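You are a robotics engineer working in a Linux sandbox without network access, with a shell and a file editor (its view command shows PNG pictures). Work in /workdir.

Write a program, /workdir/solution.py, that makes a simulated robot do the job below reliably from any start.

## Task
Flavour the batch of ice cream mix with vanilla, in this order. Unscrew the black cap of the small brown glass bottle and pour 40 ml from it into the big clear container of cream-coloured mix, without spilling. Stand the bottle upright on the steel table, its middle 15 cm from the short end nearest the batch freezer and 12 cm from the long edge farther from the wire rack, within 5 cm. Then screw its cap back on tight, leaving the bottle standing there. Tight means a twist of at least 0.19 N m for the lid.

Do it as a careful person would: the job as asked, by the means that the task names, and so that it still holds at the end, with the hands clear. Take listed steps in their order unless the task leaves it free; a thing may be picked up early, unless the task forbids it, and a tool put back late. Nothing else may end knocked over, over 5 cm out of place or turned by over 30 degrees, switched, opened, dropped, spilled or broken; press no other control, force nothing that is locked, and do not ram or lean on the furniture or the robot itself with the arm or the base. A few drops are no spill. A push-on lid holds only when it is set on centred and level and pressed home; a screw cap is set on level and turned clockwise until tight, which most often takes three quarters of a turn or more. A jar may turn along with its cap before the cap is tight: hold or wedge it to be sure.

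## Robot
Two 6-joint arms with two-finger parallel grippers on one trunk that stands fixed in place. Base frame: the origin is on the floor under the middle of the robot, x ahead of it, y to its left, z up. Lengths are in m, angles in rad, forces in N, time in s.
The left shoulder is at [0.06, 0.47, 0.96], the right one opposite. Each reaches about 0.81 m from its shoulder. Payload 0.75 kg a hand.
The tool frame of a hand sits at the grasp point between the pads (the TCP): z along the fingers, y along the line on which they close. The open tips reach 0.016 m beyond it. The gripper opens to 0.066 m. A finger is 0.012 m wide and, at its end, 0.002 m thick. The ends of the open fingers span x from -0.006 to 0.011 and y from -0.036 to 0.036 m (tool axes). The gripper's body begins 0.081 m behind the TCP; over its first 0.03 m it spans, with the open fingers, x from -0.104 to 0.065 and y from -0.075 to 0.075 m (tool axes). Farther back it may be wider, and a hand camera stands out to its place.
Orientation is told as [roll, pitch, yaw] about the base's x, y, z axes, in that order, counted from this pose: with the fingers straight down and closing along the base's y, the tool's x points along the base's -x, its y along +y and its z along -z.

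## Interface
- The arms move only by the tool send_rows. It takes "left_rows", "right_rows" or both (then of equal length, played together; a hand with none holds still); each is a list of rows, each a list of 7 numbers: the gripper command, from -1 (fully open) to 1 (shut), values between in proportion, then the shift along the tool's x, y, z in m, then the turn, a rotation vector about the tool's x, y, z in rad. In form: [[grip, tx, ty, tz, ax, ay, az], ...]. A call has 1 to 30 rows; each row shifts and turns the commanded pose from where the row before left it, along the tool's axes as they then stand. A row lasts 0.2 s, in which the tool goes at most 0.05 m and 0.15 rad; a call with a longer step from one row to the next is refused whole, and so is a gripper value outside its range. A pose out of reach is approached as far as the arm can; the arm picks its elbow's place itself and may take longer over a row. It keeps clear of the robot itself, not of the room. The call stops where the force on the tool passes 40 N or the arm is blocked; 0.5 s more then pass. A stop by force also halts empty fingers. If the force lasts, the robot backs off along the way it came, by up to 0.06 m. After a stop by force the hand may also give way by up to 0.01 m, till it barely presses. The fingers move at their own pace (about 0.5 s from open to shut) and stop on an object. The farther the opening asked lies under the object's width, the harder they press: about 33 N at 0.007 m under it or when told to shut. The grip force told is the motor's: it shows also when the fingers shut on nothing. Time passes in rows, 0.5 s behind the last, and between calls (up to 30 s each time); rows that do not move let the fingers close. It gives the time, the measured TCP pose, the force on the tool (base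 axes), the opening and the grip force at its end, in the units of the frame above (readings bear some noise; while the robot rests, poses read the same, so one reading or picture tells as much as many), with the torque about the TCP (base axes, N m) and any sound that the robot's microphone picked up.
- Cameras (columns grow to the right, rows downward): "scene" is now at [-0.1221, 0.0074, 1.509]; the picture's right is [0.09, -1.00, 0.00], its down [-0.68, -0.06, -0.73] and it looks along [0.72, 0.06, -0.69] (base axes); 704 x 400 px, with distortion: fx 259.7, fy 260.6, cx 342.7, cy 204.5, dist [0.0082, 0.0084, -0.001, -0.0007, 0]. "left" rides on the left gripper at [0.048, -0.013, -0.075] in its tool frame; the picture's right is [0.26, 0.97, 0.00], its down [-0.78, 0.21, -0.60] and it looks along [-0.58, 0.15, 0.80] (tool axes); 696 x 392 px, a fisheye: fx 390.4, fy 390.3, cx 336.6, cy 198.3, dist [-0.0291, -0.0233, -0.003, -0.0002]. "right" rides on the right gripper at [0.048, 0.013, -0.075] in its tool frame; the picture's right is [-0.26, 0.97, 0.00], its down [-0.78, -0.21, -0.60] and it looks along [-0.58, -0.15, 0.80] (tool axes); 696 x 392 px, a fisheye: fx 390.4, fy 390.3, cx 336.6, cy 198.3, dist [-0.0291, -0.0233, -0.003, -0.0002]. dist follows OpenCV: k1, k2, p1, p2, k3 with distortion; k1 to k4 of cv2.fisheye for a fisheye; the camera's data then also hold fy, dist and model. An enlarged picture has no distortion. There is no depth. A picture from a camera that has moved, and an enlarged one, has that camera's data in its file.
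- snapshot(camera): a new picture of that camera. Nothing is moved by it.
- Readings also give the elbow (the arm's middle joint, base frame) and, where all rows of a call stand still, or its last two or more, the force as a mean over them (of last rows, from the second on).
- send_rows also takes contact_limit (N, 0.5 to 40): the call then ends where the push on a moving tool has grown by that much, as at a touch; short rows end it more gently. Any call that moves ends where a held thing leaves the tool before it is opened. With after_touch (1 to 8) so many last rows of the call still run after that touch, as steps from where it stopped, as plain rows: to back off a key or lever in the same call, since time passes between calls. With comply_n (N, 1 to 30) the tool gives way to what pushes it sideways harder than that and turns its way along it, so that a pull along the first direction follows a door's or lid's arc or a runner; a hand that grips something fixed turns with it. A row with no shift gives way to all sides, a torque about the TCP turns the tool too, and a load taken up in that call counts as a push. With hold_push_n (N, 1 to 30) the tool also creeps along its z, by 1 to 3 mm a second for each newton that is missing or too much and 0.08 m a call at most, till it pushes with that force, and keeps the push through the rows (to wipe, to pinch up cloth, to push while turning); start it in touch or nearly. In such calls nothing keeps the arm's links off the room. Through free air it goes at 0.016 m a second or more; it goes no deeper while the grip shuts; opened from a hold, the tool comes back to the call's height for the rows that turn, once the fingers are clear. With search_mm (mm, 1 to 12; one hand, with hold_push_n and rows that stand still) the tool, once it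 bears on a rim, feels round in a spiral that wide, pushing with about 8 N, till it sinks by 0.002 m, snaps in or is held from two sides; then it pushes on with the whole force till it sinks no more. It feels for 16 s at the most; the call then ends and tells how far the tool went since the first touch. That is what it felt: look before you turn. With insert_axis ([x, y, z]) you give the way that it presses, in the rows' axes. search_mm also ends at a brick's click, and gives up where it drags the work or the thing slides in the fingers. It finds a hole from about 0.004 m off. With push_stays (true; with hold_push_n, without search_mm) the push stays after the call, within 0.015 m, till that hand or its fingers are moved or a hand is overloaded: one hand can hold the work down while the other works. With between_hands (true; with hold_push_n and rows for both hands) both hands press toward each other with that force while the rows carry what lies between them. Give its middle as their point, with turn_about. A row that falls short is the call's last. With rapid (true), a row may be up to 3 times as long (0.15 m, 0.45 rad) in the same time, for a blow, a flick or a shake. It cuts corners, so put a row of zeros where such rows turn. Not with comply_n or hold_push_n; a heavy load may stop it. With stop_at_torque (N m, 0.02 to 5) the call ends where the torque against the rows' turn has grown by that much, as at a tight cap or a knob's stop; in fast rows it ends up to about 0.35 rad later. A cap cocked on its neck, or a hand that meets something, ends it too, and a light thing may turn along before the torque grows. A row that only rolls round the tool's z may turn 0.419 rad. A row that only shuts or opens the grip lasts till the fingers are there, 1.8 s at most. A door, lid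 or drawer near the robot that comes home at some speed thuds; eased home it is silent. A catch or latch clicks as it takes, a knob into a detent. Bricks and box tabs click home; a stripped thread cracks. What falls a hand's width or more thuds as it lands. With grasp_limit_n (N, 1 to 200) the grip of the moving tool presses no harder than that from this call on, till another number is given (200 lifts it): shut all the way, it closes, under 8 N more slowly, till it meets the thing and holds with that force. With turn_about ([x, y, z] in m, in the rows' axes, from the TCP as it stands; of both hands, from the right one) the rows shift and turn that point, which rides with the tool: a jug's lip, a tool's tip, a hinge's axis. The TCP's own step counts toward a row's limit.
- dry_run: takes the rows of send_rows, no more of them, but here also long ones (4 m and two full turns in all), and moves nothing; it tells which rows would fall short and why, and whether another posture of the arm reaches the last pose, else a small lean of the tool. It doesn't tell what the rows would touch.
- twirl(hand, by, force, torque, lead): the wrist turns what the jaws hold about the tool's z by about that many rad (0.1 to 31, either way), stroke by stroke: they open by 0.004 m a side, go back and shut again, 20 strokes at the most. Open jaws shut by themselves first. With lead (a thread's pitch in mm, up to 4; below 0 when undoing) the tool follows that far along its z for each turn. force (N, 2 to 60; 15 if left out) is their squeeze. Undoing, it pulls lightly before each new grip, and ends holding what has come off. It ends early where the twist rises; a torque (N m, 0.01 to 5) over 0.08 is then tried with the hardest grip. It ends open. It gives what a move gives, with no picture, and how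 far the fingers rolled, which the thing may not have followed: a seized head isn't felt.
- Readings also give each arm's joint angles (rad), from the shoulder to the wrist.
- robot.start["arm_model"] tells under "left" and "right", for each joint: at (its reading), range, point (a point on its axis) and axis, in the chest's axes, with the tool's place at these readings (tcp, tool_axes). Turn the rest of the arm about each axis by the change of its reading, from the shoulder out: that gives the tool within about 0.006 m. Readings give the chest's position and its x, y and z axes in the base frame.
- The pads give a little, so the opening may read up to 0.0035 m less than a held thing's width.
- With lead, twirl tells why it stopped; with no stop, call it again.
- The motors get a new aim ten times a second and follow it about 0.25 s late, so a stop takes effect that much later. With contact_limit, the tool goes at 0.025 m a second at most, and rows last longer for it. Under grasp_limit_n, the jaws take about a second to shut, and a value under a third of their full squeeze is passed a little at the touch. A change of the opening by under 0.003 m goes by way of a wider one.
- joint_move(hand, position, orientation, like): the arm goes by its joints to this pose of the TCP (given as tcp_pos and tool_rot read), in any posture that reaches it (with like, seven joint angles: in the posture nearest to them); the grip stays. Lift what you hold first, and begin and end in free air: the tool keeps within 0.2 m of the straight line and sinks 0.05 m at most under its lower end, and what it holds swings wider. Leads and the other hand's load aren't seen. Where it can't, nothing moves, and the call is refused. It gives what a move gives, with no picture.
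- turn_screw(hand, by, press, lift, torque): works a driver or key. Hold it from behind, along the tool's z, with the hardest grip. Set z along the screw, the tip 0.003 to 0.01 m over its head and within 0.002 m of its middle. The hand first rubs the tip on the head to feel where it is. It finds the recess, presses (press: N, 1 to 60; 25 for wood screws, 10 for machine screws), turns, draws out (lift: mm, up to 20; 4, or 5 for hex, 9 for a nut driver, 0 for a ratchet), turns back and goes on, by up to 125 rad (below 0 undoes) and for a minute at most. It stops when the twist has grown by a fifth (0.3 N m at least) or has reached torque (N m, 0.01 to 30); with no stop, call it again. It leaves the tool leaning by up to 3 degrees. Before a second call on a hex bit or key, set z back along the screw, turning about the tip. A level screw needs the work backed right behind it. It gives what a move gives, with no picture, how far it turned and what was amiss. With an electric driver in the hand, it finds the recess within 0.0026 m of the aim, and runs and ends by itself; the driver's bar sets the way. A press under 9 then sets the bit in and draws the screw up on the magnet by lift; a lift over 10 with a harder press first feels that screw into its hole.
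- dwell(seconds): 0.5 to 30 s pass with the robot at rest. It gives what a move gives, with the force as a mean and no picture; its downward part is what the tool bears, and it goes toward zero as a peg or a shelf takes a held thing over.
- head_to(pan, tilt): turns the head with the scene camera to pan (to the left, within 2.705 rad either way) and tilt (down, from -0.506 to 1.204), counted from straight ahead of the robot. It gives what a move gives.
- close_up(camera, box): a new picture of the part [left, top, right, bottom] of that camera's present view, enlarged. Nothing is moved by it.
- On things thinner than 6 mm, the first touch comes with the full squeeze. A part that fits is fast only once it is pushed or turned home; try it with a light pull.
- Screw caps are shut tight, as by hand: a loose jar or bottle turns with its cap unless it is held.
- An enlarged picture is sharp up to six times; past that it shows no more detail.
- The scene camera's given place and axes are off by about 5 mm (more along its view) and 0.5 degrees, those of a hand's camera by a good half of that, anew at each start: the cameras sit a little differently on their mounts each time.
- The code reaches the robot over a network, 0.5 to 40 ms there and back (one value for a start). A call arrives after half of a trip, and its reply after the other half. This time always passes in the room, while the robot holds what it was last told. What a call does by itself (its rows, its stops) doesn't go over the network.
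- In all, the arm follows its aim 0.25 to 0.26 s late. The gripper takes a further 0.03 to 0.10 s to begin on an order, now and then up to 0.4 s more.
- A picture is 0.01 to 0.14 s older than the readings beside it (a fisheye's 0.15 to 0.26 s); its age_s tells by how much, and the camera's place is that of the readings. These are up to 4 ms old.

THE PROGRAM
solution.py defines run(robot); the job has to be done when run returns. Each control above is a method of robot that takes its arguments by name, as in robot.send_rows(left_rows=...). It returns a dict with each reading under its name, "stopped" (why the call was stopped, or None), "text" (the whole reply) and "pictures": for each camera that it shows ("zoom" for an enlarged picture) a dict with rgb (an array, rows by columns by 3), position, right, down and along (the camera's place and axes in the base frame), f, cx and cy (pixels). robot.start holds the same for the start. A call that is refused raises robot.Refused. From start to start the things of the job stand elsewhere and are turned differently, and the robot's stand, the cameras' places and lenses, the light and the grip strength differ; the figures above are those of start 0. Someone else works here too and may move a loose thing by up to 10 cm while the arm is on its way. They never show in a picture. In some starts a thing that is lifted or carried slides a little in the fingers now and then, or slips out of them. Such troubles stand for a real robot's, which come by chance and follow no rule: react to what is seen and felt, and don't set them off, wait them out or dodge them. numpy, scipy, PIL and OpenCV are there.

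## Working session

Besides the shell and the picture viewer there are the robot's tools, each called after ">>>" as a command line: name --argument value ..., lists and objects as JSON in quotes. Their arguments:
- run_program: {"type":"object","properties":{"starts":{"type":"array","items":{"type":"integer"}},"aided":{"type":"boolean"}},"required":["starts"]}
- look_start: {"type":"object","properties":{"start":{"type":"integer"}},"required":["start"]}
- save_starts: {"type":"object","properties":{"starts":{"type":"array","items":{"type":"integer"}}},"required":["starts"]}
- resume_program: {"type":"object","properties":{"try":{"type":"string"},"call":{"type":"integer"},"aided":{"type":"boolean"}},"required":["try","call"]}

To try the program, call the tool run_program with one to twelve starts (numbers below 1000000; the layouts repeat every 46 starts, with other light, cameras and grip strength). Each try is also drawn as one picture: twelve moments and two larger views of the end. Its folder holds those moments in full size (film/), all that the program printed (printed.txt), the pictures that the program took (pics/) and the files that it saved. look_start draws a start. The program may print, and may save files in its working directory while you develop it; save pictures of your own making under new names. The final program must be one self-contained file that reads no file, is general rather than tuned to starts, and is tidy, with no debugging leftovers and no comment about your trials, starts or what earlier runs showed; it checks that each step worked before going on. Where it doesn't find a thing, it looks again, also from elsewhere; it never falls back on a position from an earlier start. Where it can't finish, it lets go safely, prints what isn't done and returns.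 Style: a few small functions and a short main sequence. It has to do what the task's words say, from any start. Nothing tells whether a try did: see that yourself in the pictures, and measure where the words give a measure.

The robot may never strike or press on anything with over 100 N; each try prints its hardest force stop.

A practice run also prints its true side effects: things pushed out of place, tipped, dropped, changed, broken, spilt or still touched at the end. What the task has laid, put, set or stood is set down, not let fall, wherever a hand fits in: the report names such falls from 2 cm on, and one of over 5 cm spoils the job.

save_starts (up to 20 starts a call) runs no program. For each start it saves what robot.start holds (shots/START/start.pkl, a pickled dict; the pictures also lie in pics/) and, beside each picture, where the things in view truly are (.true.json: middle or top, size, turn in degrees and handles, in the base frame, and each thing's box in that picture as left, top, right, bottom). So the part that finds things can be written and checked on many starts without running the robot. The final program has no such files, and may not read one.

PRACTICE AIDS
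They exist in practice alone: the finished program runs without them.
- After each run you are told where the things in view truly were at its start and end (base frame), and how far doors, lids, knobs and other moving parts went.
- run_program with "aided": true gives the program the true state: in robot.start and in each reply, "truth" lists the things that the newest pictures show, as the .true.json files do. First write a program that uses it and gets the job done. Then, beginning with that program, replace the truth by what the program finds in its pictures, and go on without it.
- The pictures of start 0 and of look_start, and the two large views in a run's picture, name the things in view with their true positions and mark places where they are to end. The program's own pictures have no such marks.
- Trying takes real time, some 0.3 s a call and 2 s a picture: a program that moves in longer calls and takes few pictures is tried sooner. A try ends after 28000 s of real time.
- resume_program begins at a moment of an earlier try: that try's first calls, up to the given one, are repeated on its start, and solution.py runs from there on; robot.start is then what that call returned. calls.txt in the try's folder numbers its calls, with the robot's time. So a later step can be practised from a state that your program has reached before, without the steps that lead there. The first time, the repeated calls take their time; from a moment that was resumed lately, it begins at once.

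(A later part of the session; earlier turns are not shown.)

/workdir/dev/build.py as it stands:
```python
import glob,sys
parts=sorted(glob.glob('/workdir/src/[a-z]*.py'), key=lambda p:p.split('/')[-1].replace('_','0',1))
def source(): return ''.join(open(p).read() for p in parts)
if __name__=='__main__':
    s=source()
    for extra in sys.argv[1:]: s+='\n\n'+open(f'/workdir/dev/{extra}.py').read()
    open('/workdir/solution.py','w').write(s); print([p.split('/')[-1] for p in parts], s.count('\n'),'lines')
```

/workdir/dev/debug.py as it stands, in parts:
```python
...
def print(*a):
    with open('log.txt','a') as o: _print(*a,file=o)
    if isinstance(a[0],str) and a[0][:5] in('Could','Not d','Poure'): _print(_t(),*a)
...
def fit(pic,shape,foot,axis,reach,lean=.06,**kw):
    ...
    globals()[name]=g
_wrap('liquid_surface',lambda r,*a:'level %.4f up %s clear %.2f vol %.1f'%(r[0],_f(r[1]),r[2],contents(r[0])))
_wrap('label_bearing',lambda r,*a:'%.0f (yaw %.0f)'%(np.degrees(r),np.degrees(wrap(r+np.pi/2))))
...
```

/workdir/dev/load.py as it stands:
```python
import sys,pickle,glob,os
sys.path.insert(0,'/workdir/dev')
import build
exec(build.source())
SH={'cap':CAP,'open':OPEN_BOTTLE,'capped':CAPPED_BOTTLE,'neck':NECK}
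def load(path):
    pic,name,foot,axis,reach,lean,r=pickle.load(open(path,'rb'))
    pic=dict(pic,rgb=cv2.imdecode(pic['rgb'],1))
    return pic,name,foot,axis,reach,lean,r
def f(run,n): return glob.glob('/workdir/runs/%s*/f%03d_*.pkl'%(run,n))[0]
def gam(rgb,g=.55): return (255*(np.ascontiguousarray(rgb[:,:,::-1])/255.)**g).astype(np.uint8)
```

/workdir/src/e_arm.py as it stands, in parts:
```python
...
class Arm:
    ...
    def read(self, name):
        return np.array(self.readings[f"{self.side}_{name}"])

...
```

```bash
cd /workdir && sed -i 's#runs/$1\*/#runs/$1/#' show && cat show; for s in 3 4 7 8 11 13; do echo == $s; ./show 034_start$s "liquid_surface|  tip |look_at_load open|LIFT_B|Poured|Could" | sed 's/d mm \[[^]]*\]//; s/look_at_load open//; s/liquid_surface //' | cut -c1-120; done
```

```text
#!/bin/bash
# show RUN [grep pattern]
cut -c1-175 /workdir/runs/$1/log.txt | grep -v "TRUE clear" | grep -E "${2:-.}"
== 3
Could not unscrew the cap: the left arm was stopped: stopped (left hand): the force on the tool passed its limit at 40 N
[159.4 #119] LIFT_BOTTLE right
[180.3 #136]   level 0.0836 up [0.087, -0.078, 0.993] clear 0.62 vol 198.5
[192.7 #147]   fit 18  q 0.94 foot [0.0733, -0.0001, 0.0111]  axis [-0.976, 0.001, -0.219]
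[192.7 #147]   level 0.0844 up [-0.975, -0.023, -0.223] clear 0.35 vol 200.5
[196.4 #150]   fit 19  q 0.85 foot [0.0716, 0.0006, 0.0121]  axis [-0.975, -0.005, -0.221]
[206.3 #155]   tip aim 77.2 reached 77.0 poured before 0.0 lag 0.00 (8)
[207.7 #158]   fit 20  q 0.92 foot [0.0734, -0.0001, 0.0113]  axis [-0.975, 0.002, -0.222]
[207.7 #158]   level 0.0742 up [-0.973, -0.033, -0.227] clear 0.70 vol 175.4
[211.4 #161]   fit 21  q 0.88 foot [0.0728, 0.0, 0.0109]  axis [-0.976, -0.0, -0.217]
[220.5 #165]   tip aim 78.9 reached 79.1 poured before 24.1 lag -0.39 (7)
[224.3 #170]   fit 22  q 0.95 foot [0.0739, -0.0007, 0.0096]  axis [-0.974, 0.006, -0.226]
[224.3 #170]   level 0.0692 up [-0.974, -0.004, -0.227] clear 0.72 vol 163.1
[228.1 #173]   fit 23  q 0.87 foot [0.0735, -0.0005, 0.0092]  axis [-0.975, 0.004, -0.222]
[237.9 #178]   tip aim 79.5 reached 80.1 poured before 36.4 lag 0.11 (8)
[239.5 #181]   fit 24  q 0.94 foot [0.0745, 0.0007, 0.0101]  axis [-0.964, -0.016, -0.264]
[244.7 #187]   fit 25  q 0.89 foot [0.0742, 0.0007, 0.01]  axis [-0.964, -0.016, -0.264]
[244.7 #187]   level 0.0644 up [-0.965, -0.006, -0.262] clear 0.57 vol 151.2
[251.2 #193]   fit 26  q 0.90 foot [0.0749, 0.0008, 0.0102]  axis [-0.964, -0.017, -0.264]
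Poured 48 ml; the bottle stands at its place, its cap tight.
== 4
[ 14.1 #16] LIFT_BOTTLE left
[167.3 #131] LIFT_BOTTLE left
[184.6 #145]   level 0.0832 up [-0.005, -0.002, 1.0] clear 0.66 vol 197.5
[196.6 #156]   fit 17  q 0.88 foot [0.0708, 0.0006, 0.0118]  axis [-0.97, -0.008, -0.243]
[202.6 #163]   fit 18  q 0.87 foot [0.0709, 0.0007, 0.0119]  axis [-0.97, -0.009, -0.244]
[202.6 #163]   level 0.0840 up [-0.97, -0.004, -0.245] clear 0.37 vol 199.5
[206.5 #166]   fit 19  q 0.93 foot [0.0706, 0.0009, 0.0124]  axis [-0.968, -0.012, -0.25]
[215.5 #170]   tip aim 77.3 reached 77.3 poured before 0.0 lag 0.00 (7)
[216.9 #173]   fit 20  q 0.84 foot [0.0709, 0.0007, 0.0122]  axis [-0.969, -0.01, -0.248]
[216.9 #173]   level 0.0760 up [-0.968, 0.0, -0.25] clear 0.68 vol 179.8
[220.6 #176]   fit 21  q 0.92 foot [0.0706, 0.0009, 0.0124]  axis [-0.968, -0.012, -0.252]
[229.6 #180]   tip aim 79.5 reached 79.6 poured before 18.7 lag 0.46 (7)
[231.2 #183]   fit 22  q 0.84 foot [0.0708, 0.0008, 0.0123]  axis [-0.968, -0.01, -0.25]
[231.2 #183]   level 0.0692 up [-0.968, -0.0, -0.251] clear 0.71 vol 163.1
[234.9 #186]   fit 23  q 0.93 foot [0.0707, 0.0009, 0.0124]  axis [-0.968, -0.011, -0.252]
[243.8 #190]   tip aim 80.1 reached 80.4 poured before 35.4 lag 0.60 (7)
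[250.5 #198]   fit 24  q 0.88 foot [0.0709, 0.0007, 0.012]  axis [-0.969, -0.009, -0.246]
[250.5 #198]   level 0.0656 up [-0.969, -0.014, -0.245] clear 0.65 vol 154.2
[257.2 #204]   fit 25  q 0.95 foot [0.0724, 0.0005, 0.0123]  axis [-0.96, -0.002, -0.281]
Poured 44 ml; the bottle stands at its place, its cap tight.
== 7
[ 99.6 #76] LIFT_BOTTLE left
[120.4 #93]   level 0.0830 up [0.037, -0.043, 0.998] clear 0.44 vol 197.0
[133.9 #105]   fit 12  q 0.91 foot [0.073, 0.0012, 0.0093]  axis [-0.974, -0.013, -0.225]
[139.6 #112]   fit 13  q 0.89 foot [0.0736, 0.0013, 0.0098]  axis [-0.973, -0.015, -0.23]
[139.6 #112]   level 0.0846 up [-0.972, 0.01, -0.234] clear 0.45 vol 201.0
[143.5 #115]   fit 14  q 0.92 foot [0.0727, 0.0015, 0.0099]  axis [-0.972, -0.017, -0.235]
[152.3 #119]   tip aim 77.2 reached 77.2 poured before 0.0 lag 0.00 (7)
[153.9 #122]   fit 15  q 0.87 foot [0.0742, -0.0001, 0.0103]  axis [-0.964, 0.008, -0.266]
[157.7 #127]   fit 16  q 0.91 foot [0.0734, -0.0002, 0.0098]  axis [-0.965, 0.011, -0.262]
[157.7 #127]   level 0.0746 up [-0.966, 0.001, -0.26] clear 0.74 vol 176.4
[161.6 #130]   fit 17  q 0.96 foot [0.0736, -0.0014, 0.0139]  axis [-0.943, 0.028, -0.331]
[171.9 #135]   tip aim 79.2 reached 79.4 poured before 22.6 lag 0.00 (8)
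[175.4 #140]   fit 18  q 0.93 foot [0.0737, -0.0014, 0.014]  axis [-0.943, 0.028, -0.332]
[175.4 #140]   level 0.0672 up [-0.944, 0.003, -0.329] clear 0.57 vol 158.2
[182.1 #146]   fit 19  q 0.82 foot [0.0735, -0.0012, 0.0141]  axis [-0.942, 0.025, -0.335]
Could not screw the cap on: the left hand has not got hold.
Poured 41 ml; the bottle stands at its place, its cap tight.
== 8
[113.3 #85] LIFT_BOTTLE right
[129.6 #98]   level 0.0834 up [0.029, -0.061, 0.998] clear 0.51 vol 198.0
[143.0 #110]   fit 12  q 0.70 foot [0.0725, 0.0008, 0.0119]  axis [-0.967, -0.021, -0.253]
[147.1 #115]   fit 13  q 0.86 foot [0.0725, -0.0005, 0.014]  axis [-0.957, 0.005, -0.291]
[147.1 #115]   level 0.0848 up [-0.957, 0.0, -0.292] clear 0.57 vol 201.4
[150.9 #118]   fit 14  q 0.85 foot [0.0725, -0.0005, 0.0139]  axis [-0.957, 0.004, -0.29]
[159.9 #122]   tip aim 77.1 reached 77.5 poured before 0.0 lag 0.00 (7)
[163.2 #127]   fit 15  q 0.88 foot [0.0726, -0.0006, 0.0142]  axis [-0.956, 0.006, -0.293]
[163.2 #127]   level 0.0731 up [-0.957, 0.02, -0.29] clear 0.71 vol 172.7
[167.0 #130]   fit 16  q 0.86 foot [0.0723, -0.0005, 0.014]  axis [-0.957, 0.004, -0.291]
[176.2 #134]   tip aim 79.0 reached 79.3 poured before 27.0 lag -0.28 (7)
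[177.8 #137]   fit 17  q 0.87 foot [0.0726, -0.0005, 0.0141]  axis [-0.956, 0.005, -0.292]
[177.8 #137]   level 0.0675 up [-0.957, 0.01, -0.291] clear 0.64 vol 158.9
[184.4 #143]   fit 18  q 0.85 foot [0.0716, -0.0011, 0.0151]  axis [-0.956, 0.004, -0.293]
Poured 41 ml; the bottle stands at its place, its cap tight.
== 11
[ 14.3 #16] LIFT_BOTTLE right
[153.4 #117] LIFT_BOTTLE right
[173.0 #133]   level 0.0836 up [0.002, 0.021, 1.0] clear 0.76 vol 198.5
[185.4 #144]   fit 17  q 0.94 foot [0.0702, -0.0002, 0.0129]  axis [-0.975, 0.002, -0.221]
[185.4 #144]   level 0.0842 up [-0.975, -0.013, -0.222] clear 0.27 vol 200.0
[189.3 #147]   fit 18  q 0.81 foot [0.0701, -0.0, 0.0126]  axis [-0.976, -0.001, -0.217]
[198.4 #151]   tip aim 77.2 reached 77.1 poured before 0.0 lag 0.00 (7)
[200.9 #155]   fit 19  q 0.94 foot [0.0702, -0.0002, 0.013]  axis [-0.975, 0.001, -0.221]
[200.9 #155]   level 0.0737 up [-0.975, -0.004, -0.222] clear 0.74 vol 174.2
[204.7 #158]   fit 20  q 0.91 foot [0.07, -0.0001, 0.0126]  axis [-0.976, -0.0, -0.217]
[213.8 #162]   tip aim 78.9 reached 79.1 poured before 25.1 lag -0.43 (7)
[215.4 #165]   fit 21  q 0.93 foot [0.0703, -0.0003, 0.013]  axis [-0.975, 0.002, -0.221]
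[215.4 #165]   level 0.0675 up [-0.975, -0.008, -0.222] clear 0.74 vol 158.9
[221.8 #171]   fit 22  q 0.91 foot [0.0706, -0.0002, 0.0134]  axis [-0.975, 0.001, -0.224]
Could not screw the cap on: the left hand has not got hold.
Could not screw the cap on: the left hand has not got hold.
Could not screw the cap on: the left hand has not got hold.
Could not screw the cap on: the left hand has not got hold.
Poured 40 ml; the bottle stands at its place, its cap tight.
== 13
[ 14.0 #16] LIFT_BOTTLE left
[151.2 #117] LIFT_BOTTLE right
[166.6 #130]   level 0.0832 up [0.038, -0.012, 0.999] clear 0.57 vol 197.5
[179.9 #142]   fit 17  q 0.92 foot [0.0706, 0.0005, 0.0138]  axis [-0.972, -0.011, -0.234]
[184.6 #148]   fit 18  q 0.92 foot [0.0704, 0.0005, 0.0141]  axis [-0.971, -0.01, -0.238]
[184.6 #148]   level 0.0836 up [-0.972, 0.014, -0.234] clear 0.38 vol 198.5
[188.3 #151]   fit 19  q 0.96 foot [0.0704, 0.0005, 0.0136]  axis [-0.973, -0.01, -0.231]
[198.0 #156]   tip aim 77.3 reached 77.6 poured before 0.0 lag 0.00 (8)
[199.5 #159]   fit 20  q 0.90 foot [0.0704, 0.0005, 0.014]  axis [-0.972, -0.011, -0.236]
[199.5 #159]   level 0.0752 up [-0.972, -0.001, -0.235] clear 0.56 vol 177.9
[203.3 #162]   fit 21  q 0.95 foot [0.0703, 0.0005, 0.0137]  axis [-0.973, -0.01, -0.231]
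[213.1 #167]   tip aim 79.7 reached 79.8 poured before 20.1 lag 0.50 (8)
[214.5 #170]   fit 22  q 0.92 foot [0.0704, 0.0006, 0.0139]  axis [-0.972, -0.012, -0.235]
[214.5 #170]   level 0.0692 up [-0.972, -0.002, -0.233] clear 0.40 vol 163.1
[218.3 #173]   fit 23  q 0.95 foot [0.0703, 0.0005, 0.0137]  axis [-0.973, -0.011, -0.232]
[227.6 #177]   tip aim 80.4 reached 80.6 poured before 34.9 lag 0.80 (7)
[229.1 #180]   fit 24  q 0.91 foot [0.0703, 0.0006, 0.014]  axis [-0.972, -0.012, -0.236]
[229.1 #180]   level 0.0658 up [-0.971, -0.027, -0.238] clear 0.44 vol 154.7
[235.8 #186]   fit 25  q 0.92 foot [0.0703, 0.0005, 0.0139]  axis [-0.972, -0.011, -0.234]
Poured 43 ml; the bottle stands at its place, its cap tight.
```

```bash
cd /workdir && ./show 034_start3 | awk '/UNSCREW/{c++} c==1' | head -60 | cut -c1-170; echo; ./show 034_start7 | grep -B14 -A3 "not got hold" | cut -c1-170
```

```text
[ 14.3 #13] UNSCREW
        TRUE vanilla [0.292, -0.087, 0.957] yaw -60.0 tilt 0
        TRUE lid [0.292, -0.087, 1.021] yaw -60.0 tilt 0
[ 14.3 #14]   find_container 1.79 [0.567, -0.121, 0.89]
        TRUE vanilla [0.292, -0.087, 0.957] yaw -60.0 tilt 0
        TRUE lid [0.292, -0.087, 1.021] yaw -60.0 tilt 0
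[ 14.3 #15]   find_bottle 0.64 [0.289, -0.086, 0.89]
[ 14.3 #16]   fit 1 spot capped q 0.70 foot [0.2885, -0.0863, 0.89] d mm [-0.6, -0.3, -0.0] axis [-0.0, -0.001, 1.0]
[ 14.3 #16]   label_bearing -150 (yaw -60)
[ 14.3 #16]   free_turns [-2.7, 2.8]
[ 14.3 #16] GRIP_TOP 
[ 21.3 #17]   swing r [0.244, -0.161, 1.34] err [4.8, 4.4, -8.4] [-1.2, 0.8, -0.1] q [1.03, -0.52, 0.0, 1.65, 0.01, 0.68, -0.01] F5 w66.0 (1)
[ 24.0 #18]   swing r [0.213, -0.212, 1.164] err [-0.2, -0.6, -4.3] [-0.3, 0.4, -0.3] q [1.03, -0.14, 0.0, 1.4, 0.0, 1.9, -2.8] F14 w66.0 (1)
[ 25.3 #19]   swing r [0.288, -0.086, 1.114] err [-0.4, -1.9, -6.4] [-0.8, 0.6, -0.1] q [1.03, 0.36, 0.0, 0.92, 0.0, 1.88, -2.8] F26 w66.0 (1)
[ 26.5 #20]   settle r [0.288, -0.086, 1.092] err [-0.5, 2.7, -2.3] [-0.6, 0.4, 0.3] q [1.04, 0.35, 0.0, 0.99, 0.0, 1.81, -2.8] F27 w66.0 (1)
[ 27.5 #22]   fit 2 close_in capped q 0.86 foot [0.2832, -0.072, 0.8918] d mm [-5.3, 14.3, 1.9] axis [0.018, -0.054, 0.998]
[ 29.1 #23]   settle r [0.286, -0.081, 1.054] err [-0.8, 1.1, 0.4] [0.2, 0.0, 0.2] q [1.03, 0.29, 0.0, 1.2, 0.05, 1.61, -2.82] F24 w66.0 (1)
[ 30.2 #25]   fit 3 close_in capped q 0.84 foot [0.2827, -0.0738, 0.8921] d mm [-0.4, -1.8, 0.3] axis [0.026, -0.057, 0.998]
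[ 32.0 #26]   settle r [0.286, -0.082, 1.034] err [-0.9, 0.4, 0.7] [-0.1, -0.2, 0.1] q [1.02, 0.28, 0.0, 1.28, 0.05, 1.54, -2.82] F23 w66.0 (1)
[ 33.2 #27]   set_grip r 1.0 w 0.0271 F 31 (1)
[ 35.7 #28]   twist 2.29 -> turn 0.52 z 1.0349 T 0.02 w 0.0271 
[ 35.7 #28] HOLD_BOTTLE left
[ 37.4 #29]   swing l [0.197, 0.137, 1.34] err [1.3, 0.9, -5.5] [0.8, 0.1, 0.3] q [1.18, -0.55, 0.0, 1.66, -0.01, 0.68, 0.0] F11 w66.0 (1)
[ 37.4 #30]   STOPPED joint_move stopped (left hand): the force on the tool passed its limit at 40 N (the readings are from after the stop) (hand on the other arm); the c
Could not unscrew the cap: the left arm was stopped: stopped (left hand): the force on the tool passed its limit at 40 N (the readings are from after the stop) (hand on t
[ 39.2 #30] RECOVER
[ 39.2 #30] LET_GO
[ 41.3 #32]   set_grip r -1.0 w 0.0660 F 0 (1)
[ 41.3 #33]   STOPPED send_rows stopped in row 5 (right hand): the force on the tool passed its limit at 40 N (the readings are from after the stop) (hand on the other ar
[ 45.5 #34]   settle r [0.289, -0.086, 1.114] err [-0.9, -3.3, 3.0] [0.5, 0.1, -0.6] q [1.03, 0.35, 0.0, 0.9, 0.01, 1.89, -0.51] F10 w66.0 (2)
[ 46.7 #35]   swing r [0.213, -0.212, 1.204] err [4.0, 7.1, -7.6] [-1.0, 0.6, -0.1] q [1.03, -0.05, 0.0, 1.16, 0.0, 2.05, -0.5] F18 w66.0 (1)
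[ 48.9 #36]   swing r [0.244, -0.16, 1.34] err [3.4, 6.3, -7.9] [-1.7, 0.7, 0.1] q [1.03, -0.52, 0.0, 1.64, 0.0, 0.69, -0.0] F16 w66.0 (1)
[ 50.5 #37]   swing r [0.404, -0.364, 1.34] err [6.1, 3.4, -8.7] [-0.4, 1.3, 0.3] q [0.3, -0.52, 0.0, 1.66, 0.0, 0.68, -0.0] F14 w66.0 (1)
[ 51.4 #38]   set_grip r -1.0 w 0.0660 F 0 (1)
[ 52.4 #39]   set_grip l -1.0 w 0.0660 F 0 (1)
[ 54.9 #40]   settle l [0.229, 0.067, 1.195] err [-0.7, 0.1, 2.3] [0.6, -0.0, -0.3] q [1.18, -0.39, 0.0, 2.08, 0.02, 0.03, -0.06] F14 w66.0 (1)
[ 57.3 #41]   settle l [0.188, 0.164, 1.209] err [0.6, 3.8, -0.2] [0.1, 0.2, 0.2] q [1.17, -0.78, 0.0, 2.28, -0.0, 0.2, -0.03] F12 w66.0 (1)
[ 58.7 #42]   swing l [0.201, 0.139, 1.34] err [0.6, -0.5, -7.3] [0.4, 0.2, 0.1] q [1.17, -0.55, 0.0, 1.67, -0.0, 0.66, 0.0] F15 w66.0 (1)
[ 60.4 #43]   swing l [0.404, 0.364, 1.34] err [5.0, -4.2, -8.8] [0.7, 1.3, -0.3] q [0.31, -0.53, 0.0, 1.66, -0.01, 0.68, 0.0] F8 w66.0 (1)
[ 61.4 #44]   set_grip l -1.0 w 0.0660 F 0 (1)
        TRUE vanilla [0.293, -0.09, 0.957] yaw 170.0 tilt 0
        TRUE lid [0.293, -0.09, 1.021] yaw 170.0 tilt 0
[ 61.4 #46]   fit 4 spot capped q 0.59 foot [0.2912, -0.0893, 0.8899] d mm [2.7, -3.0, -0.0] axis [0.001, 0.001, 1.0]
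[ 61.4 #46]   fit 5 wears_cap cap q 0.62 foot [0.2903, -0.0894, 1.0114] d mm [-0.9, -0.1, -3.0] axis [-0.0, -0.0, 1.0]
[ 61.4 #46]   fit 6 wears_cap neck q 0.49 foot [0.2906, -0.0892, 0.8894] d mm [-0.6, 0.2, -0.5] axis [-0.0, -0.001, 1.0]
[ 61.4 #46]   wears_cap True

[201.8 #167] TAKE_CAP
        TRUE vanilla [0.351, 0.058, 0.957] yaw 18.0 tilt 0
[201.8 #169]   fit 23 spot cap q 0.59 foot [0.2721, 0.2949, 0.89] d mm [0.1, 0.0, -0.0] axis [0.0, -0.001, 1.0]
[201.8 #169]   free_turns [-2.7, 2.8]
[205.3 #170]   swing l [0.338, 0.241, 1.34] err [3.3, 0.6, -5.9] [0.6, 0.7, 0.2] q [0.68, -0.54, 0.0, 1.66, 0.0, 0.68, -0.01] F2 w65.9 (1)
[207.9 #171]   swing l [0.291, 0.279, 1.164] err [-0.8, 0.2, -3.4] [0.1, 0.3, 0.2] q [0.69, -0.14, 0.0, 1.4, 0.0, 1.9, -2.51] F16 w65.9 (1)
[209.0 #172]   swing l [0.272, 0.295, 1.114] err [3.1, -2.2, -6.9] [1.1, 1.4, 0.2] q [0.69, -0.24, 0.0, 1.67, 0.0, 1.74, -2.51] F13 w65.9 (1)
[214.0 #176]   settle l [0.276, 0.295, 0.97] err [0.1, 1.3, 0.1] [0.2, 0.3, 0.1] q [0.66, -0.19, 0.0, 2.09, 0.03, 1.29, -2.55] F12 w65.9 (4)
[215.0 #178]   fit 24 close_in cap q 0.80 foot [0.2755, 0.3074, 0.887] d mm [3.4, 12.4, -4.0] axis [0.047, -0.002, 0.999]
[216.7 #179]   settle l [0.277, 0.307, 0.926] err [0.7, -1.7, 0.3] [0.2, 0.2, -0.1] q [0.63, -0.14, 0.0, 2.2, 0.03, 1.13, -2.54] F7 w65.9 (1)
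[217.7 #181]   fit 25 close_in cap q 0.68 foot [0.2788, 0.3069, 0.8889] d mm [3.3, -0.5, 1.9] axis [0.047, -0.004, 0.999]
[219.8 #182]   settle l [0.28, 0.307, 0.908] err [-0.2, 0.4, -0.7] [0.0, 0.5, 0.1] q [0.62, -0.11, 0.0, 2.23, 0.04, 1.06, -2.55] F23 w65.4 (1)
[219.8 #183]   STOPPED send_rows stopped in row 1 (left hand): the force on the tool passed its limit at 40 N (the readings are from after the stop); the commanded pose i
[220.7 #183]   set_grip l 1.0 w 0.0453 F 0 (1)
Could not screw the cap on: the left hand has not got hold.
[220.7 #183] RECOVER
[220.7 #183] LET_GO
[223.7 #185]   set_grip l -1.0 w 0.0659 F 0 (1)
```

```bash
cd /workdir && ./show 034_start11 | grep -B7 "not got hold" | cut -c1-170;  ./show 034_start11 "set_grip l 1.0|tighten|stands_firm"
```

```text
[277.1 #217]   fit 29 close_in open q 0.97 foot [0.3474, -0.2198, 0.8991] d mm [4.7, 5.6, 9.2] axis [0.017, 0.006, 1.0]
[278.9 #218]   settle l [0.327, -0.168, 0.983] err [2.1, -1.3, -0.7] [0.2, 0.6, 0.4] q [1.18, 0.66, 0.0, 1.38, 0.02, -0.25, 0.0] F18 w65.9 (1)
[279.9 #220]   fit 30 close_in open q 0.97 foot [0.3469, -0.2194, 0.898] d mm [-0.5, 0.4, -1.0] axis [0.013, 0.007, 1.0]
[281.4 #221]   settle l [0.34, -0.199, 0.975] err [1.3, 1.6, -1.1] [-0.2, 0.2, 0.2] q [1.17, 0.78, 0.0, 1.2, 0.02, -0.2, 0.0] F21 w65.9 (1)
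[282.4 #223]   fit 31 close_in open q 0.92 foot [0.3462, -0.2189, 0.897] d mm [-0.7, 0.5, -1.0] axis [0.011, 0.011, 1.0]
[284.1 #224]   settle l [0.345, -0.214, 0.97] err [0.6, 0.5, 0.5] [0.3, 0.0, -0.0] q [1.18, 0.84, 0.0, 1.08, -0.0, -0.14, 0.02] F23 w65.9 (1)
[285.2 #225]   set_grip l 1.0 w 0.0582 F 33 (1)
Could not screw the cap on: the left hand has not got hold.
--
[356.7 #277]   fit 38 close_in open q 0.97 foot [0.3475, -0.2192, 0.8989] d mm [4.7, 6.8, 9.3] axis [0.02, -0.001, 1.0]
[358.7 #278]   settle l [0.327, -0.168, 0.983] err [-1.8, 0.8, -3.1] [0.0, -0.2, -0.1] q [1.18, 0.65, 0.0, 1.4, -0.0, -0.26, 0.02] F18 w65.9 (1)
[359.8 #280]   fit 39 close_in open q 0.94 foot [0.3469, -0.2198, 0.898] d mm [-0.6, -0.5, -0.9] axis [0.012, 0.008, 1.0]
[361.5 #281]   settle l [0.339, -0.199, 0.975] err [0.3, -0.4, -0.7] [0.4, 0.6, 0.0] q [1.18, 0.78, 0.0, 1.18, -0.02, -0.17, 0.04] F16 w65.9 (1)
[362.5 #283]   fit 40 close_in open q 0.89 foot [0.3459, -0.2197, 0.8967] d mm [-1.0, 0.0, -1.3] axis [0.011, 0.012, 1.0]
[365.5 #285]   settle l [0.345, -0.214, 0.97] err [0.4, -0.3, -0.0] [0.0, -0.1, 0.3] q [1.18, 0.85, 0.0, 1.08, 0.06, -0.15, -0.04] F6 w65.9 (2)
[366.7 #286]   set_grip l 1.0 w 0.0581 F 33 (1)
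Could not screw the cap on: the left hand has not got hold.
--
[441.9 #342]   fit 47 close_in open q 0.94 foot [0.3466, -0.22, 0.8991] d mm [5.9, 5.7, 9.5] axis [0.018, 0.001, 1.0]
[443.8 #343]   settle l [0.327, -0.169, 0.983] err [-2.2, 0.4, -1.0] [-0.1, 0.3, 0.1] q [1.18, 0.65, 0.0, 1.4, 0.02, -0.26, 0.01] F18 w65.9 (1)
[444.8 #345]   fit 48 close_in open q 0.95 foot [0.3464, -0.2218, 0.8986] d mm [-0.3, -1.9, -0.5] axis [0.013, 0.014, 1.0]
[446.4 #346]   settle l [0.339, -0.201, 0.975] err [1.7, -0.3, -1.3] [0.4, 0.1, 0.0] q [1.18, 0.79, 0.0, 1.18, -0.01, -0.18, 0.03] F21 w65.9 (1)
[447.4 #348]   fit 49 close_in open q 0.94 foot [0.3453, -0.2202, 0.8969] d mm [-1.1, 1.6, -1.6] axis [0.01, 0.013, 1.0]
[455.3 #355]   settle l [0.344, -0.215, 0.97] err [1.7, 0.8, 1.5] [-0.5, 0.2, 0.4] q [1.18, 0.85, 0.0, 1.08, 0.04, -0.16, -0.01] F17 w65.9 (7)
[456.5 #356]   set_grip l 1.0 w 0.0580 F 33 (1)
Could not screw the cap on: the left hand has not got hold.
--
[527.8 #410]   fit 56 close_in open q 0.96 foot [0.3481, -0.2191, 0.8991] d mm [5.0, 6.1, 9.7] axis [0.015, 0.006, 1.0]
[529.6 #411]   settle l [0.328, -0.167, 0.983] err [0.8, 0.1, -3.3] [0.4, -0.2, -0.4] q [1.17, 0.66, 0.0, 1.4, -0.02, -0.26, 0.03] F19 w65.9 (1)
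[530.6 #413]   fit 57 close_in open q 0.95 foot [0.347, -0.2191, 0.8982] d mm [-1.1, 0.0, -0.9] axis [0.012, 0.008, 1.0]
[532.1 #414]   settle l [0.34, -0.199, 0.975] err [2.5, 0.5, -0.4] [-0.0, 0.1, 0.0] q [1.17, 0.78, 0.0, 1.19, -0.02, -0.19, 0.04] F21 w65.9 (1)
[533.1 #416]   fit 58 close_in open q 0.91 foot [0.3463, -0.2188, 0.897] d mm [-0.7, 0.3, -1.2] axis [0.011, 0.009, 1.0]
[538.6 #421]   settle l [0.345, -0.214, 0.97] err [0.6, 0.2, -1.1] [0.4, -0.3, 0.4] q [1.18, 0.84, 0.0, 1.08, 0.07, -0.14, -0.06] F16 w65.9 (5)
[540.2 #422]   set_grip l 1.0 w 0.0580 F 33 (1)
Could not screw the cap on: the left hand has not got hold.
[ 99.3 #84]   set_grip l 1.0 w 0.0552 F 33 (1)
[285.2 #225]   set_grip l 1.0 w 0.0582 F 33 (1)
[366.7 #286]   set_grip l 1.0 w 0.0581 F 33 (1)
[456.5 #356]   set_grip l 1.0 w 0.0580 F 33 (1)
[540.2 #422]   set_grip l 1.0 w 0.0580 F 33 (1)
[624.6 #488]   set_grip l 1.0 w 0.0578 F 33 (1)
[681.4 #536]   stands_firm True (6)
[681.4 #536]   tighten 4.63 (15)
```

```bash
cd /workdir && for s in 3 4 7 8 11 13; do echo == $s; ./show 034_start$s | awk '/SET_CAP/{p=1} p' | grep -E "AIM|touch_down|look_at_load cap|tighten|stands_firm" | sed 's/d mm \[[^]]*\]//; s/look_at_load cap//' | cut -c14-120; done
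```

```text
== 3
  fit 36  q 0.68 foot [-0.0037, -0.0002, 0.0181]  axis [0.01, -0.001, -1.0]
  AIM right est [0.2, -1.4] h 153.3 true [0.8, -1.8] h 154.5
  AIM right est [0.2, -1.3] h 139.1 true [0.8, -1.8] h 142.5
  touch_down r 0.0048 at [0.3511, -0.1892, 1.0415] (6)
  AIM right est [1.1, -0.9] h 130.8 true [2.6, -1.0] h 133.5
  fit 42  q 0.52 foot [-0.0041, -0.0003, 0.0184]  axis [0.023, -0.013, -1.0]
  AIM right est [-0.4, 2.4] h 154.8 true [2.3, 2.2] h 157.5
  AIM right est [0.7, -1.8] h 137.8 true [2.2, -2.3] h 141.5
  touch_down r 0.0044 at [0.3509, -0.1896, 1.0413] (3)
  AIM right est [1.9, -0.5] h 130.7 true [3.6, -0.5] h 133.5
  fit 46  q 0.55 foot [-0.004, -0.0003, 0.0175]  axis [0.03, -0.028, -0.999]
  AIM right est [-0.1, 1.5] h 154.0 true [1.4, 1.7] h 155.5
  AIM right est [1.4, -1.8] h 138.1 true [2.6, -1.0] h 140.5
  touch_down r -0.0020 at [0.3506, -0.1905, 1.034] (5)
  AIM right est [0.2, -0.5] h 124.9 true [1.3, -0.5] h 126.5
  fit 50  q 0.51 foot [-0.0039, -0.0002, 0.0178]  axis [0.054, -0.009, -0.999]
  stands_firm True (7)
  tighten 10.78 (25)
== 4
  fit 35  q 0.70 foot [-0.0, 0.0004, 0.0177]  axis [0.002, 0.008, -1.0]
  AIM left est [-0.7, -1.1] h 152.7 true [-0.0, -2.2] h 157.5
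  AIM left est [-0.3, 1.3] h 139.2 true [0.9, -0.4] h 145.5
  touch_down l 0.0064 at [0.3472, 0.0534, 1.0443] (3)
  AIM left est [0.2, 0.3] h 131.8 true [2.2, -0.0] h 138.5
  fit 41  q 0.74 foot [0.0, 0.0004, 0.0176]  axis [-0.0, 0.008, -1.0]
  AIM left est [-0.2, 0.5] h 154.9 true [0.9, -0.5] h 160.5
  AIM left est [0.8, 0.7] h 138.7 true [2.2, 0.0] h 146.5
  touch_down l 0.0058 at [0.3468, 0.0522, 1.0447] (3)
  AIM left est [0.0, -0.3] h 132.1 true [0.9, -0.4] h 138.5
  fit 45  q 0.72 foot [-0.0, 0.0004, 0.0177]  axis [0.009, 0.006, -1.0]
  AIM left est [-0.1, -0.5] h 153.1 true [0.4, -1.3] h 160.5
  AIM left est [-0.0, -0.1] h 138.8 true [1.8, -0.9] h 147.5
  touch_down l -0.0014 at [0.3475, 0.0531, 1.0391] (5)
  AIM left est [-0.3, -0.1] h 123.9 true [0.0, 0.0] h 133.5
  fit 49  q 0.63 foot [-0.0001, 0.0005, 0.0179]  axis [0.008, 0.003, -1.0]
  stands_firm True (6)
  tighten 4.70 (13)
== 7
  fit 34  q 0.68 foot [0.0007, 0.0006, 0.0193]  axis [-0.013, 0.004, -1.0]
  AIM left est [0.5, -0.3] h 154.5 true [1.0, -0.1] h 156.5
  AIM left est [0.9, -0.1] h 139.2 true [1.0, -0.1] h 142.5
  touch_down l 0.0060 at [0.3533, 0.068, 1.044] (3)
  AIM left est [1.0, 0.3] h 131.9 true [1.0, -0.1] h 134.5
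  fit 40  q 0.74 foot [0.0007, 0.0005, 0.0192]  axis [0.008, 0.006, -1.0]
  AIM left est [-1.4, 0.0] h 154.2 true [-1.0, 0.1] h 155.5
  AIM left est [1.2, 0.1] h 138.8 true [3.0, -0.4] h 141.5
  touch_down l -0.0019 at [0.3538, 0.0691, 1.0363] (5)
  AIM left est [-0.3, 0.1] h 124.1 true [1.0, -0.1] h 126.5
  fit 44  q 0.72 foot [0.0007, 0.0005, 0.0192]  axis [0.007, 0.005, -1.0]
  stands_firm True (7)
  tighten 4.63 (12)
== 8
  fit 28  q 0.66 foot [-0.0003, -0.0003, 0.0184]  axis [0.007, -0.003, -1.0]
  AIM right est [-0.2, -0.8] h 155.0 true [0.4, -0.9] h 156.5
  AIM right est [0.9, -0.2] h 138.1 true [1.3, -0.5] h 140.5
  touch_down r -0.0018 at [0.3495, -0.1897, 1.0333] (7)
  AIM right est [-0.4, -0.3] h 124.5 true [0.0, 0.0] h 126.5
  fit 34  q 0.68 foot [-0.0004, -0.0002, 0.0181]  axis [0.017, -0.003, -1.0]
  stands_firm True (3)
  tighten 4.74 (13)
== 11
  fit 68  q 0.61 foot [-0.0007, -0.0001, 0.0182]  axis [0.006, 0.002, -1.0]
  AIM right est [0.5, 0.3] h 154.7 true [1.9, 0.7] h 156.5
  AIM right est [1.3, 0.3] h 138.6 true [1.9, 0.7] h 141.5
  touch_down r -0.0023 at [0.3465, -0.2233, 1.0329] (5)
  AIM right est [-0.6, -0.1] h 124.0 true [0.6, 1.3] h 126.5
  fit 74  q 0.67 foot [-0.0013, 0.0001, 0.0185]  axis [0.032, -0.014, -0.999]
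  stands_firm True (6)
  tighten 4.63 (15)
== 13
  fit 37  q 0.63 foot [0.0003, 0.0004, 0.0165]  axis [0.005, 0.002, -1.0]
  AIM right est [0.9, -0.9] h 153.0 true [0.9, -1.8] h 152.5
  AIM right est [0.3, 0.0] h 139.0 true [0.5, -0.9] h 140.5
  touch_down r -0.0013 at [0.4182, -0.0921, 1.0319] (5)
  AIM right est [0.3, 0.4] h 125.3 true [0.5, -0.9] h 126.5
  fit 43  q 0.66 foot [0.0006, 0.0004, 0.0167]  axis [0.03, 0.002, -1.0]
  stands_firm True (7)
  tighten 4.63 (14)
```

```bash
cd /workdir && ./show 034_start3 | awk '/TAKE_CAP/{p=1} p' | grep -vE "AIM|down|neck|swing l|settle l" | sed 's/ q \[.*\] F/ F/' | cut -c1-150 | sed -n '3,16p;38,90p'; for s in 3 4 7 8 11 13; do echo == $s; ./show 034_start$s "close_in (cap|capped)" | awk '{print $0}' | sed 's/d mm \[[^]]*\]//' | cut -c14-110 | grep -v xx | sed -n '2p;$p'; done; grep -o '"name": "lid"[^}]*' shots/0/pics/*scene.true.json | head -2
```

```text
        TRUE lid [0.442, -0.302, 0.897] yaw 139.0 tilt 0
[269.0 #215]   fit 30 spot cap q 0.51 foot [0.4374, -0.2988, 0.89] d mm [0.2, 0.4, 0.0] axis [-0.001, 0.001, 1.0]
[269.0 #215]   free_turns [-2.7, -0.3]
[271.9 #216]   swing r [0.388, -0.321, 1.34] err [6.6, 1.4, -12.1] [-0.8, 1.7, -0.3] F10 w66.0 (1)
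[274.0 #217]   swing r [0.333, -0.346, 1.164] err [-0.6, 0.1, -4.1] [-0.2, 0.4, 0.3] F18 w66.0 (1)
[275.2 #218]   swing r [0.437, -0.299, 1.114] err [-2.9, -0.1, -5.7] [-0.6, 1.1, 0.2] F20 w66.0 (1)
[277.3 #219]   settle r [0.436, -0.304, 0.971] err [-1.2, -0.6, 1.7] [0.5, 0.3, 0.9] F16 w66.0 (1)
[278.4 #221]   fit 31 close_in cap q 0.78 foot [0.4426, -0.2953, 0.8887] d mm [5.3, 3.5, -3.4] axis [-0.012, -0.067, 0.998]
[279.9 #222]   settle r [0.442, -0.298, 0.928] err [3.6, -0.2, -0.6] [-0.3, -0.7, 0.2] F7 w66.0 (1)
[281.0 #224]   fit 32 close_in cap q 0.65 foot [0.4413, -0.2968, 0.8894] d mm [-1.3, -1.4, 0.7] axis [-0.016, -0.064, 0.998]
[283.8 #226]   settle r [0.441, -0.298, 0.908] err [0.0, 1.2, -0.2] [0.1, 0.0, 0.0] F8 w66.0 (2)
[285.0 #227]   set_grip r 1.0 w 0.0274 F 31 (1)
[288.1 #228]   settle r [0.441, -0.297, 1.114] err [2.1, -2.6, 10.2] [0.4, -0.9, -0.0] F25 w27.4 (1)
[291.5 #229]   twist -4.75 -> turn 2.79 z 1.1251 T -0.06 w 0.0274 
[374.8 #307]   settle r [0.35, -0.192, 1.063] err [0.8, -0.4, -0.5] [0.1, -0.1, 0.2] F11 w27.1 (4)
[381.2 #313]   settle r [0.35, -0.191, 1.049] err [0.5, 1.3, -0.5] [0.1, -0.3, -0.6] F20 w27.1 (4)
[385.7 #318]   settle r [0.35, -0.191, 1.048] err [0.1, 0.1, 0.7] [0.2, 0.0, -0.5] F17 w27.1 (3)
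[395.0 #327]   fit 50 look_at_load cap q 0.51 foot [-0.0039, -0.0002, 0.0178] d mm [0.1, 0.0, 0.3] axis [0.054, -0.009, -0.999]
[395.0 #327] TIGHTEN  
[400.1 #328]   twist 2.50 -> turn 0.31 z 1.0343 T 0.10 w 0.0271 
[401.2 #329]   set_grip r -0.3 w 0.0430 F 0 (1)
[403.4 #330]   twist -2.50 -> turn 2.78 z 1.0226 T 0.03 w 0.0430 
[405.3 #331]   settle r [0.35, -0.194, 1.034] err [1.3, -0.5, -0.2] [-0.2, 0.3, 0.7] F9 w43.0 (1)
[406.4 #332]   set_grip r 1.0 w 0.0269 F 31 (1)
[411.2 #333]   twist 2.51 -> turn 0.31 z 1.0370 T 0.04 w 0.0269 
[412.3 #334]   set_grip r -0.3 w 0.0430 F 0 (1)
[414.6 #335]   twist -2.50 -> turn 2.80 z 1.0365 T -0.03 w 0.0430 
[414.6 #335]   settle r [0.351, -0.193, 1.037] err [0.7, 0.2, -0.5] [0.0, 0.0, 0.0] F6 w43.0 (0)
[415.7 #336]   set_grip r 1.0 w 0.0271 F 31 (1)
[420.4 #337]   twist 2.50 -> turn 0.31 z 1.0351 T 0.05 w 0.0269 
[421.6 #338]   set_grip r -0.3 w 0.0430 F 0 (1)
[423.7 #339]   twist -2.49 -> turn 2.78 z 1.0352 T -0.01 w 0.0430 
[423.7 #339]   settle r [0.35, -0.193, 1.035] err [1.3, -0.5, 0.1] [0.0, 0.0, 0.0] F7 w43.0 (0)
[424.8 #340]   set_grip r 1.0 w 0.0258 F 31 (1)
[429.6 #341]   twist 2.49 -> turn 0.31 z 1.0340 T 0.08 w 0.0258 
[430.7 #342]   set_grip r -0.3 w 0.0428 F 0 (1)
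[432.9 #343]   twist -2.50 -> turn 2.78 z 1.0343 T 0.03 w 0.0428 
[432.9 #343]   settle r [0.351, -0.195, 1.034] err [1.1, 1.4, 0.3] [0.0, 0.0, 0.0] F10 w42.8 (0)
[434.0 #344]   set_grip r 1.0 w 0.0271 F 31 (1)
[434.0 #345]   STOPPED send_rows stopped in row 8 (right hand): the torque grew by the amount asked; the commanded pose is now the measured one
[436.3 #345]   twist 2.50 -> turn 1.98 z 1.0344 T -0.34 w 0.0271 True
[437.0 #346]   twist 0.03 -> turn 1.98 z 1.0342 T -0.08 w 0.0271 
[437.7 #347]   twist 0.03 -> turn 1.97 z 1.0342 T 0.24 w 0.0271 
[438.5 #348]   twist 0.03 -> turn 1.95 z 1.0340 T 0.39 w 0.0271 
[439.2 #349]   twist 0.03 -> turn 1.92 z 1.0340 T 0.44 w 0.0271 
[439.9 #350]   twist 0.03 -> turn 1.89 z 1.0340 T 0.45 w 0.0271 
[440.7 #351]   twist 0.03 -> turn 1.88 z 1.0340 T 0.61 w 0.0271 
[441.4 #352]   twist 0.03 -> turn 1.84 z 1.0338 T 0.54 w 0.0271 
[441.4 #352]   stands_firm True (7)
[441.4 #352]   tighten 10.78 (25)
[441.4 #352] LET_GO
[443.6 #354]   set_grip r -1.0 w 0.0660 F 0 (1)
[445.4 #355]   settle r [0.349, -0.194, 1.114] err [-0.4, -3.9, 8.2] [0.8, -1.0, -0.5] F15 w66.0 (1)
[446.5 #356]   swing r [0.277, -0.263, 1.204] err [6.3, 4.7, -10.3] [-1.1, 1.2, -0.1] F4 w66.0 (1)
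[448.7 #357]   swing r [0.321, -0.222, 1.34] err [4.6, 5.1, -8.3] [-1.3, 0.7, 0.1] F16 w66.0 (1)
[450.0 #358]   swing r [0.404, -0.364, 1.34] err [6.4, 3.5, -8.9] [-0.4, 1.3, 0.5] F7 w66.0 (1)
[450.9 #359]   set_grip r -1.0 w 0.0660 F 0 (1)
[452.1 #360]   set_grip l -1.0 w 0.0660 F 0 (1)
[461.7 #365]   set_grip l -1.0 w 0.0660 F 0 (1)
[461.7 #365] CHECK
        TRUE vanilla [0.356, -0.198, 0.957] yaw 169.0 tilt 0
        TRUE lid [0.356, -0.198, 1.021] yaw -153.0 tilt 0
[461.7 #366]   find_container 1.71 [0.572, -0.122, 0.89]
        TRUE vanilla [0.356, -0.198, 0.957] yaw 169.0 tilt 0
        TRUE lid [0.356, -0.198, 1.021] yaw -153.0 tilt 0
[461.7 #368]   fit 51 spot capped q 0.66 foot [0.3517, -0.1958, 0.8897] d mm [4.1, -3.1, -0.1] axis [-0.0, 0.001, 1.0]
Poured 48 ml; the bottle stands at its place, its cap tight.
== 3
 fit 3 close_in capped q 0.84 foot [0.2827, -0.0738, 0.8921]  axis [0.026, -0.057, 0.998]
  fit 32 close_in cap q 0.65 foot [0.4413, -0.2968, 0.8894]  axis [-0.016, -0.064, 0.998]
== 4
 fit 3 close_in capped q 0.90 foot [0.2986, 0.2267, 0.8964]  axis [-0.002, -0.003, 1.0]
  fit 31 close_in cap q 0.64 foot [0.255, 0.3072, 0.8867]  axis [-0.016, -0.016, 1.0]
== 7
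 fit 3 close_in capped q 0.72 foot [0.2865, 0.1251, 0.891]  axis [0.045, -0.016, 0.999]
  fit 30 close_in cap q 0.73 foot [0.2787, 0.3064, 0.889]  axis [0.052, -0.002, 0.999]
== 8
 fit 3 close_in capped q 0.69 foot [0.366, -0.0651, 0.8875]  axis [-0.032, -0.035, 0.999]
  fit 24 close_in cap q 0.67 foot [0.4292, -0.3035, 0.8887]  axis [-0.045, -0.012, 0.999]
== 11
 fit 3 close_in capped q 0.90 foot [0.2806, -0.0336, 0.8899]  axis [0.019, 0.026, 0.999]
  fit 64 close_in cap q 0.63 foot [0.3007, -0.0662, 0.8898]  axis [0.015, 0.0, 1.0]
== 13
 fit 3 close_in capped q 0.87 foot [0.5694, 0.1411, 0.8927]  axis [0.04, 0.036, 0.999]
  fit 33 close_in cap q 0.69 foot [0.4142, -0.2203, 0.8881]  axis [-0.006, 0.01, 1.0]
"name": "lid", "centre": [0.321, 0.051, 1.021], "size": [0.029, 0.029, 0.015], "yaw": -145.0, "tilt": 0, "foot_top_z": [1.013, 1.028], "box": [337, 218, 348, 231]
"name": "lid", "centre": [0.745, 0.528, 1.183], "size": [0.043, 0.043, 0.014], "yaw": -80.0, "tilt": 0, "foot_top_z": [1.176, 1.19], "box": [207, 85, 222, 95]
```

```bash
cd /workdir && ./show 034_start4 | awk '/TAKE_CAP/{p=1} p' | awk '/HOLD_B/{p=1} p' | head -14 | cut -c1-170; ls runs/034_start4/ | head -80 | tr '\n' ' '
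```

```text
[303.8 #244] HOLD_BOTTLE right
[305.4 #245]   swing r [0.231, -0.153, 1.34] err [1.3, -0.6, -4.9] [-0.6, 0.4, -0.4] q [1.07, -0.55, 0.0, 1.66, -0.01, 0.68, 0.01] F6 w66.0 (1)
[307.2 #246]   swing r [0.293, -0.039, 1.084] err [-0.1, 0.3, -0.7] [-0.4, 0.2, 0.2] q [1.07, -0.1, 0.0, 2.15, -0.02, -0.26, 0.02] F8 w66.0 (1)
[308.9 #247]   settle r [0.293, -0.039, 0.984] err [0.9, 0.8, -1.9] [-0.4, -0.4, -0.2] q [1.08, 0.13, 0.0, 2.29, 0.02, -0.64, -0.02] F7 w66.0 (1)
[309.9 #249]   fit 32 close_in open q 0.95 foot [0.351, 0.0545, 0.8926] d mm [8.0, 1.7, 2.6] axis [0.052, -0.003, 0.999]
[311.7 #250]   settle r [0.328, 0.006, 0.978] err [-3.7, -1.1, -1.1] [-0.0, 0.8, 0.5] q [1.06, 0.26, 0.0, 2.09, -0.02, -0.54, 0.07] F14 w66.0 (1)
[312.7 #252]   fit 33 close_in open q 0.96 foot [0.3495, 0.0543, 0.8932] d mm [-1.5, -0.3, 0.6] axis [0.051, -0.009, 0.999]
[314.1 #253]   settle r [0.343, 0.035, 0.97] err [0.2, -0.4, -1.8] [-0.5, -0.7, 0.2] q [1.06, 0.37, 0.0, 1.95, -0.0, -0.52, 0.04] F16 w66.0 (1)
[315.1 #255]   fit 34 close_in open q 0.86 foot [0.3491, 0.054, 0.8926] d mm [-0.4, -0.3, -0.6] axis [0.044, -0.014, 0.999]
[321.6 #261]   settle r [0.354, 0.056, 0.964] err [-0.7, -0.4, -0.4] [-0.0, -0.1, 0.1] q [1.06, 0.44, 0.0, 1.86, -0.0, -0.5, 0.05] F9 w66.0 (6)
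[322.7 #262]   set_grip r 1.0 w 0.0554 F 33 (1)
[322.7 #262] SET_CAP 
[323.6 #263]   settle l [0.339, 0.051, 1.088] err [1.8, 1.7, -4.3] [0.8, -0.1, -0.6] q [0.99, 0.63, 0.0, 0.54, -0.03, 1.96, 0.48] F37 w27.1 (1)
[324.6 #265]   fit 35 look_at_load cap q 0.70 foot [-0.0, 0.0004, 0.0177] d mm [-0.0, 0.4, -1.3] axis [0.002, 0.008, -1.0]
calls.txt f001_spot.jpg f001_spot.pkl f002_close_in.jpg f002_close_in.pkl f003_close_in.jpg f003_close_in.pkl f004_close_in.jpg f004_close_in.pkl f005_look_at_load.jpg f005_look_at_load.pkl f006_spot.jpg f006_spot.pkl f007_close_in.jpg f007_close_in.pkl f008_close_in.jpg f008_close_in.pkl f009_close_in.jpg f009_close_in.pkl f010_close_in.jpg f010_close_in.pkl f011_close_in.jpg f011_close_in.pkl f012_spot.jpg f012_spot.pkl f013_spot.jpg f013_spot.pkl f014_close_in.jpg f014_close_in.pkl f015_close_in.jpg f015_close_in.pkl f016_close_in.jpg f016_close_in.pkl f017_look_at_load.jpg f017_look_at_load.pkl f018_look_at_load.jpg f018_look_at_load.pkl f019_look_at_load.jpg f019_look_at_load.pkl f020_look_at_load.jpg f020_look_at_load.pkl f021_look_at_load.jpg f021_look_at_load.pkl f022_look_at_load.jpg f022_look_at_load.pkl f023_look_at_load.jpg f023_look_at_load.pkl f024_look_at_load.jpg f024_look_at_load.pkl f025_look_at_load.jpg f025_look_at_load.pkl f026_spot.jpg f026_spot.pkl f027_spot.jpg f027_spot.pkl f028_spot.jpg f028_spot.pkl f029_spot.jpg f029_spot.pkl f030_close_in.jpg f030_close_in.pkl f031_close_in.jpg f031_close_in.pkl f032_close_in.jpg f032_close_in.pkl f033_close_in.jpg f033_close_in.pkl f034_close_in.jpg f034_close_in.pkl f035_look_at_load.jpg f035_look_at_load.pkl f036_close_in.jpg f036_close_in.pkl f037_close_in.jpg f037_close_in.pkl f038_set_cap.jpg f038_set_cap.pkl f039_set_cap.jpg f039_set_cap.pkl f040_set_cap.jpg 
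```

```bash
cd /workdir && cat > /tmp/t.py <<'EOF'
exec(open('/workdir/dev/load.py').read())
C2=[(0, 0), (.0143, 0), (.0143, .014), (.0135, .015), (0, .015)]
out={'look_at_load':[],'close_in':[]}
for who in out:
  for p in sorted(glob.glob('/workdir/runs/034*/f*_%s.pkl'%who)):
    pic,name,foot,axis,reach,lean,r=load(p)
    if name!='cap' or (who=='close_in' and reach>.01): continue
    n=fit(pic,C2,foot,axis,reach,lean)
    out[who].append(np.r_[(n[0]-r[0])*1e3,r[2],n[2]])
  print(who,len(out[who]),np.mean(out[who],0).round(2),np.std(out[who],0).round(2))
EOF
python3 /tmp/t.py; grep -h "close_in cap " runs/03[024]*/log.txt runs/03[02]*/printed.txt 2>/dev/null | awk 'NR%2==0' | sed 's/.*d mm//' | cut -d']' -f1 | tr '\n' ' '
```

```text
look_at_load 21 [ 0.79  0.03 -1.36  0.65  0.66] [0.3  0.2  0.44 0.07 0.07]
close_in 11 [0.69 0.08 1.94 0.67 0.67] [0.31 0.68 0.27 0.04 0.04]
 [-0.0, -0.1, 0.9  [0.3, 0.0, 1.7  [0.4, -0.4, 1.7  [0.6, -0.4, 1.7  [0.6, -0.2, 1.6  [-0.0, 0.8, 1.3  [-1.3, -1.4, 0.7  [-2.0, -0.2, 0.6  [3.3, -0.5, 1.9  [3.2, -0.8, 2.3  [-1.7, 0.8, 1.2  [-1.5, -0.3, 0.8  [-1.0, 0.4, 0.6  [-0.8, -0.2, 2.1  [-1.3, -0.2, 1.7  [-1.0, 0.1, 2.2  [-1.3, 1.2, -0.2  [-0.2, 1.1, 1.6  [-0.4, 1.7, 0.0  [1.5, 3.0, 0.4 
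```

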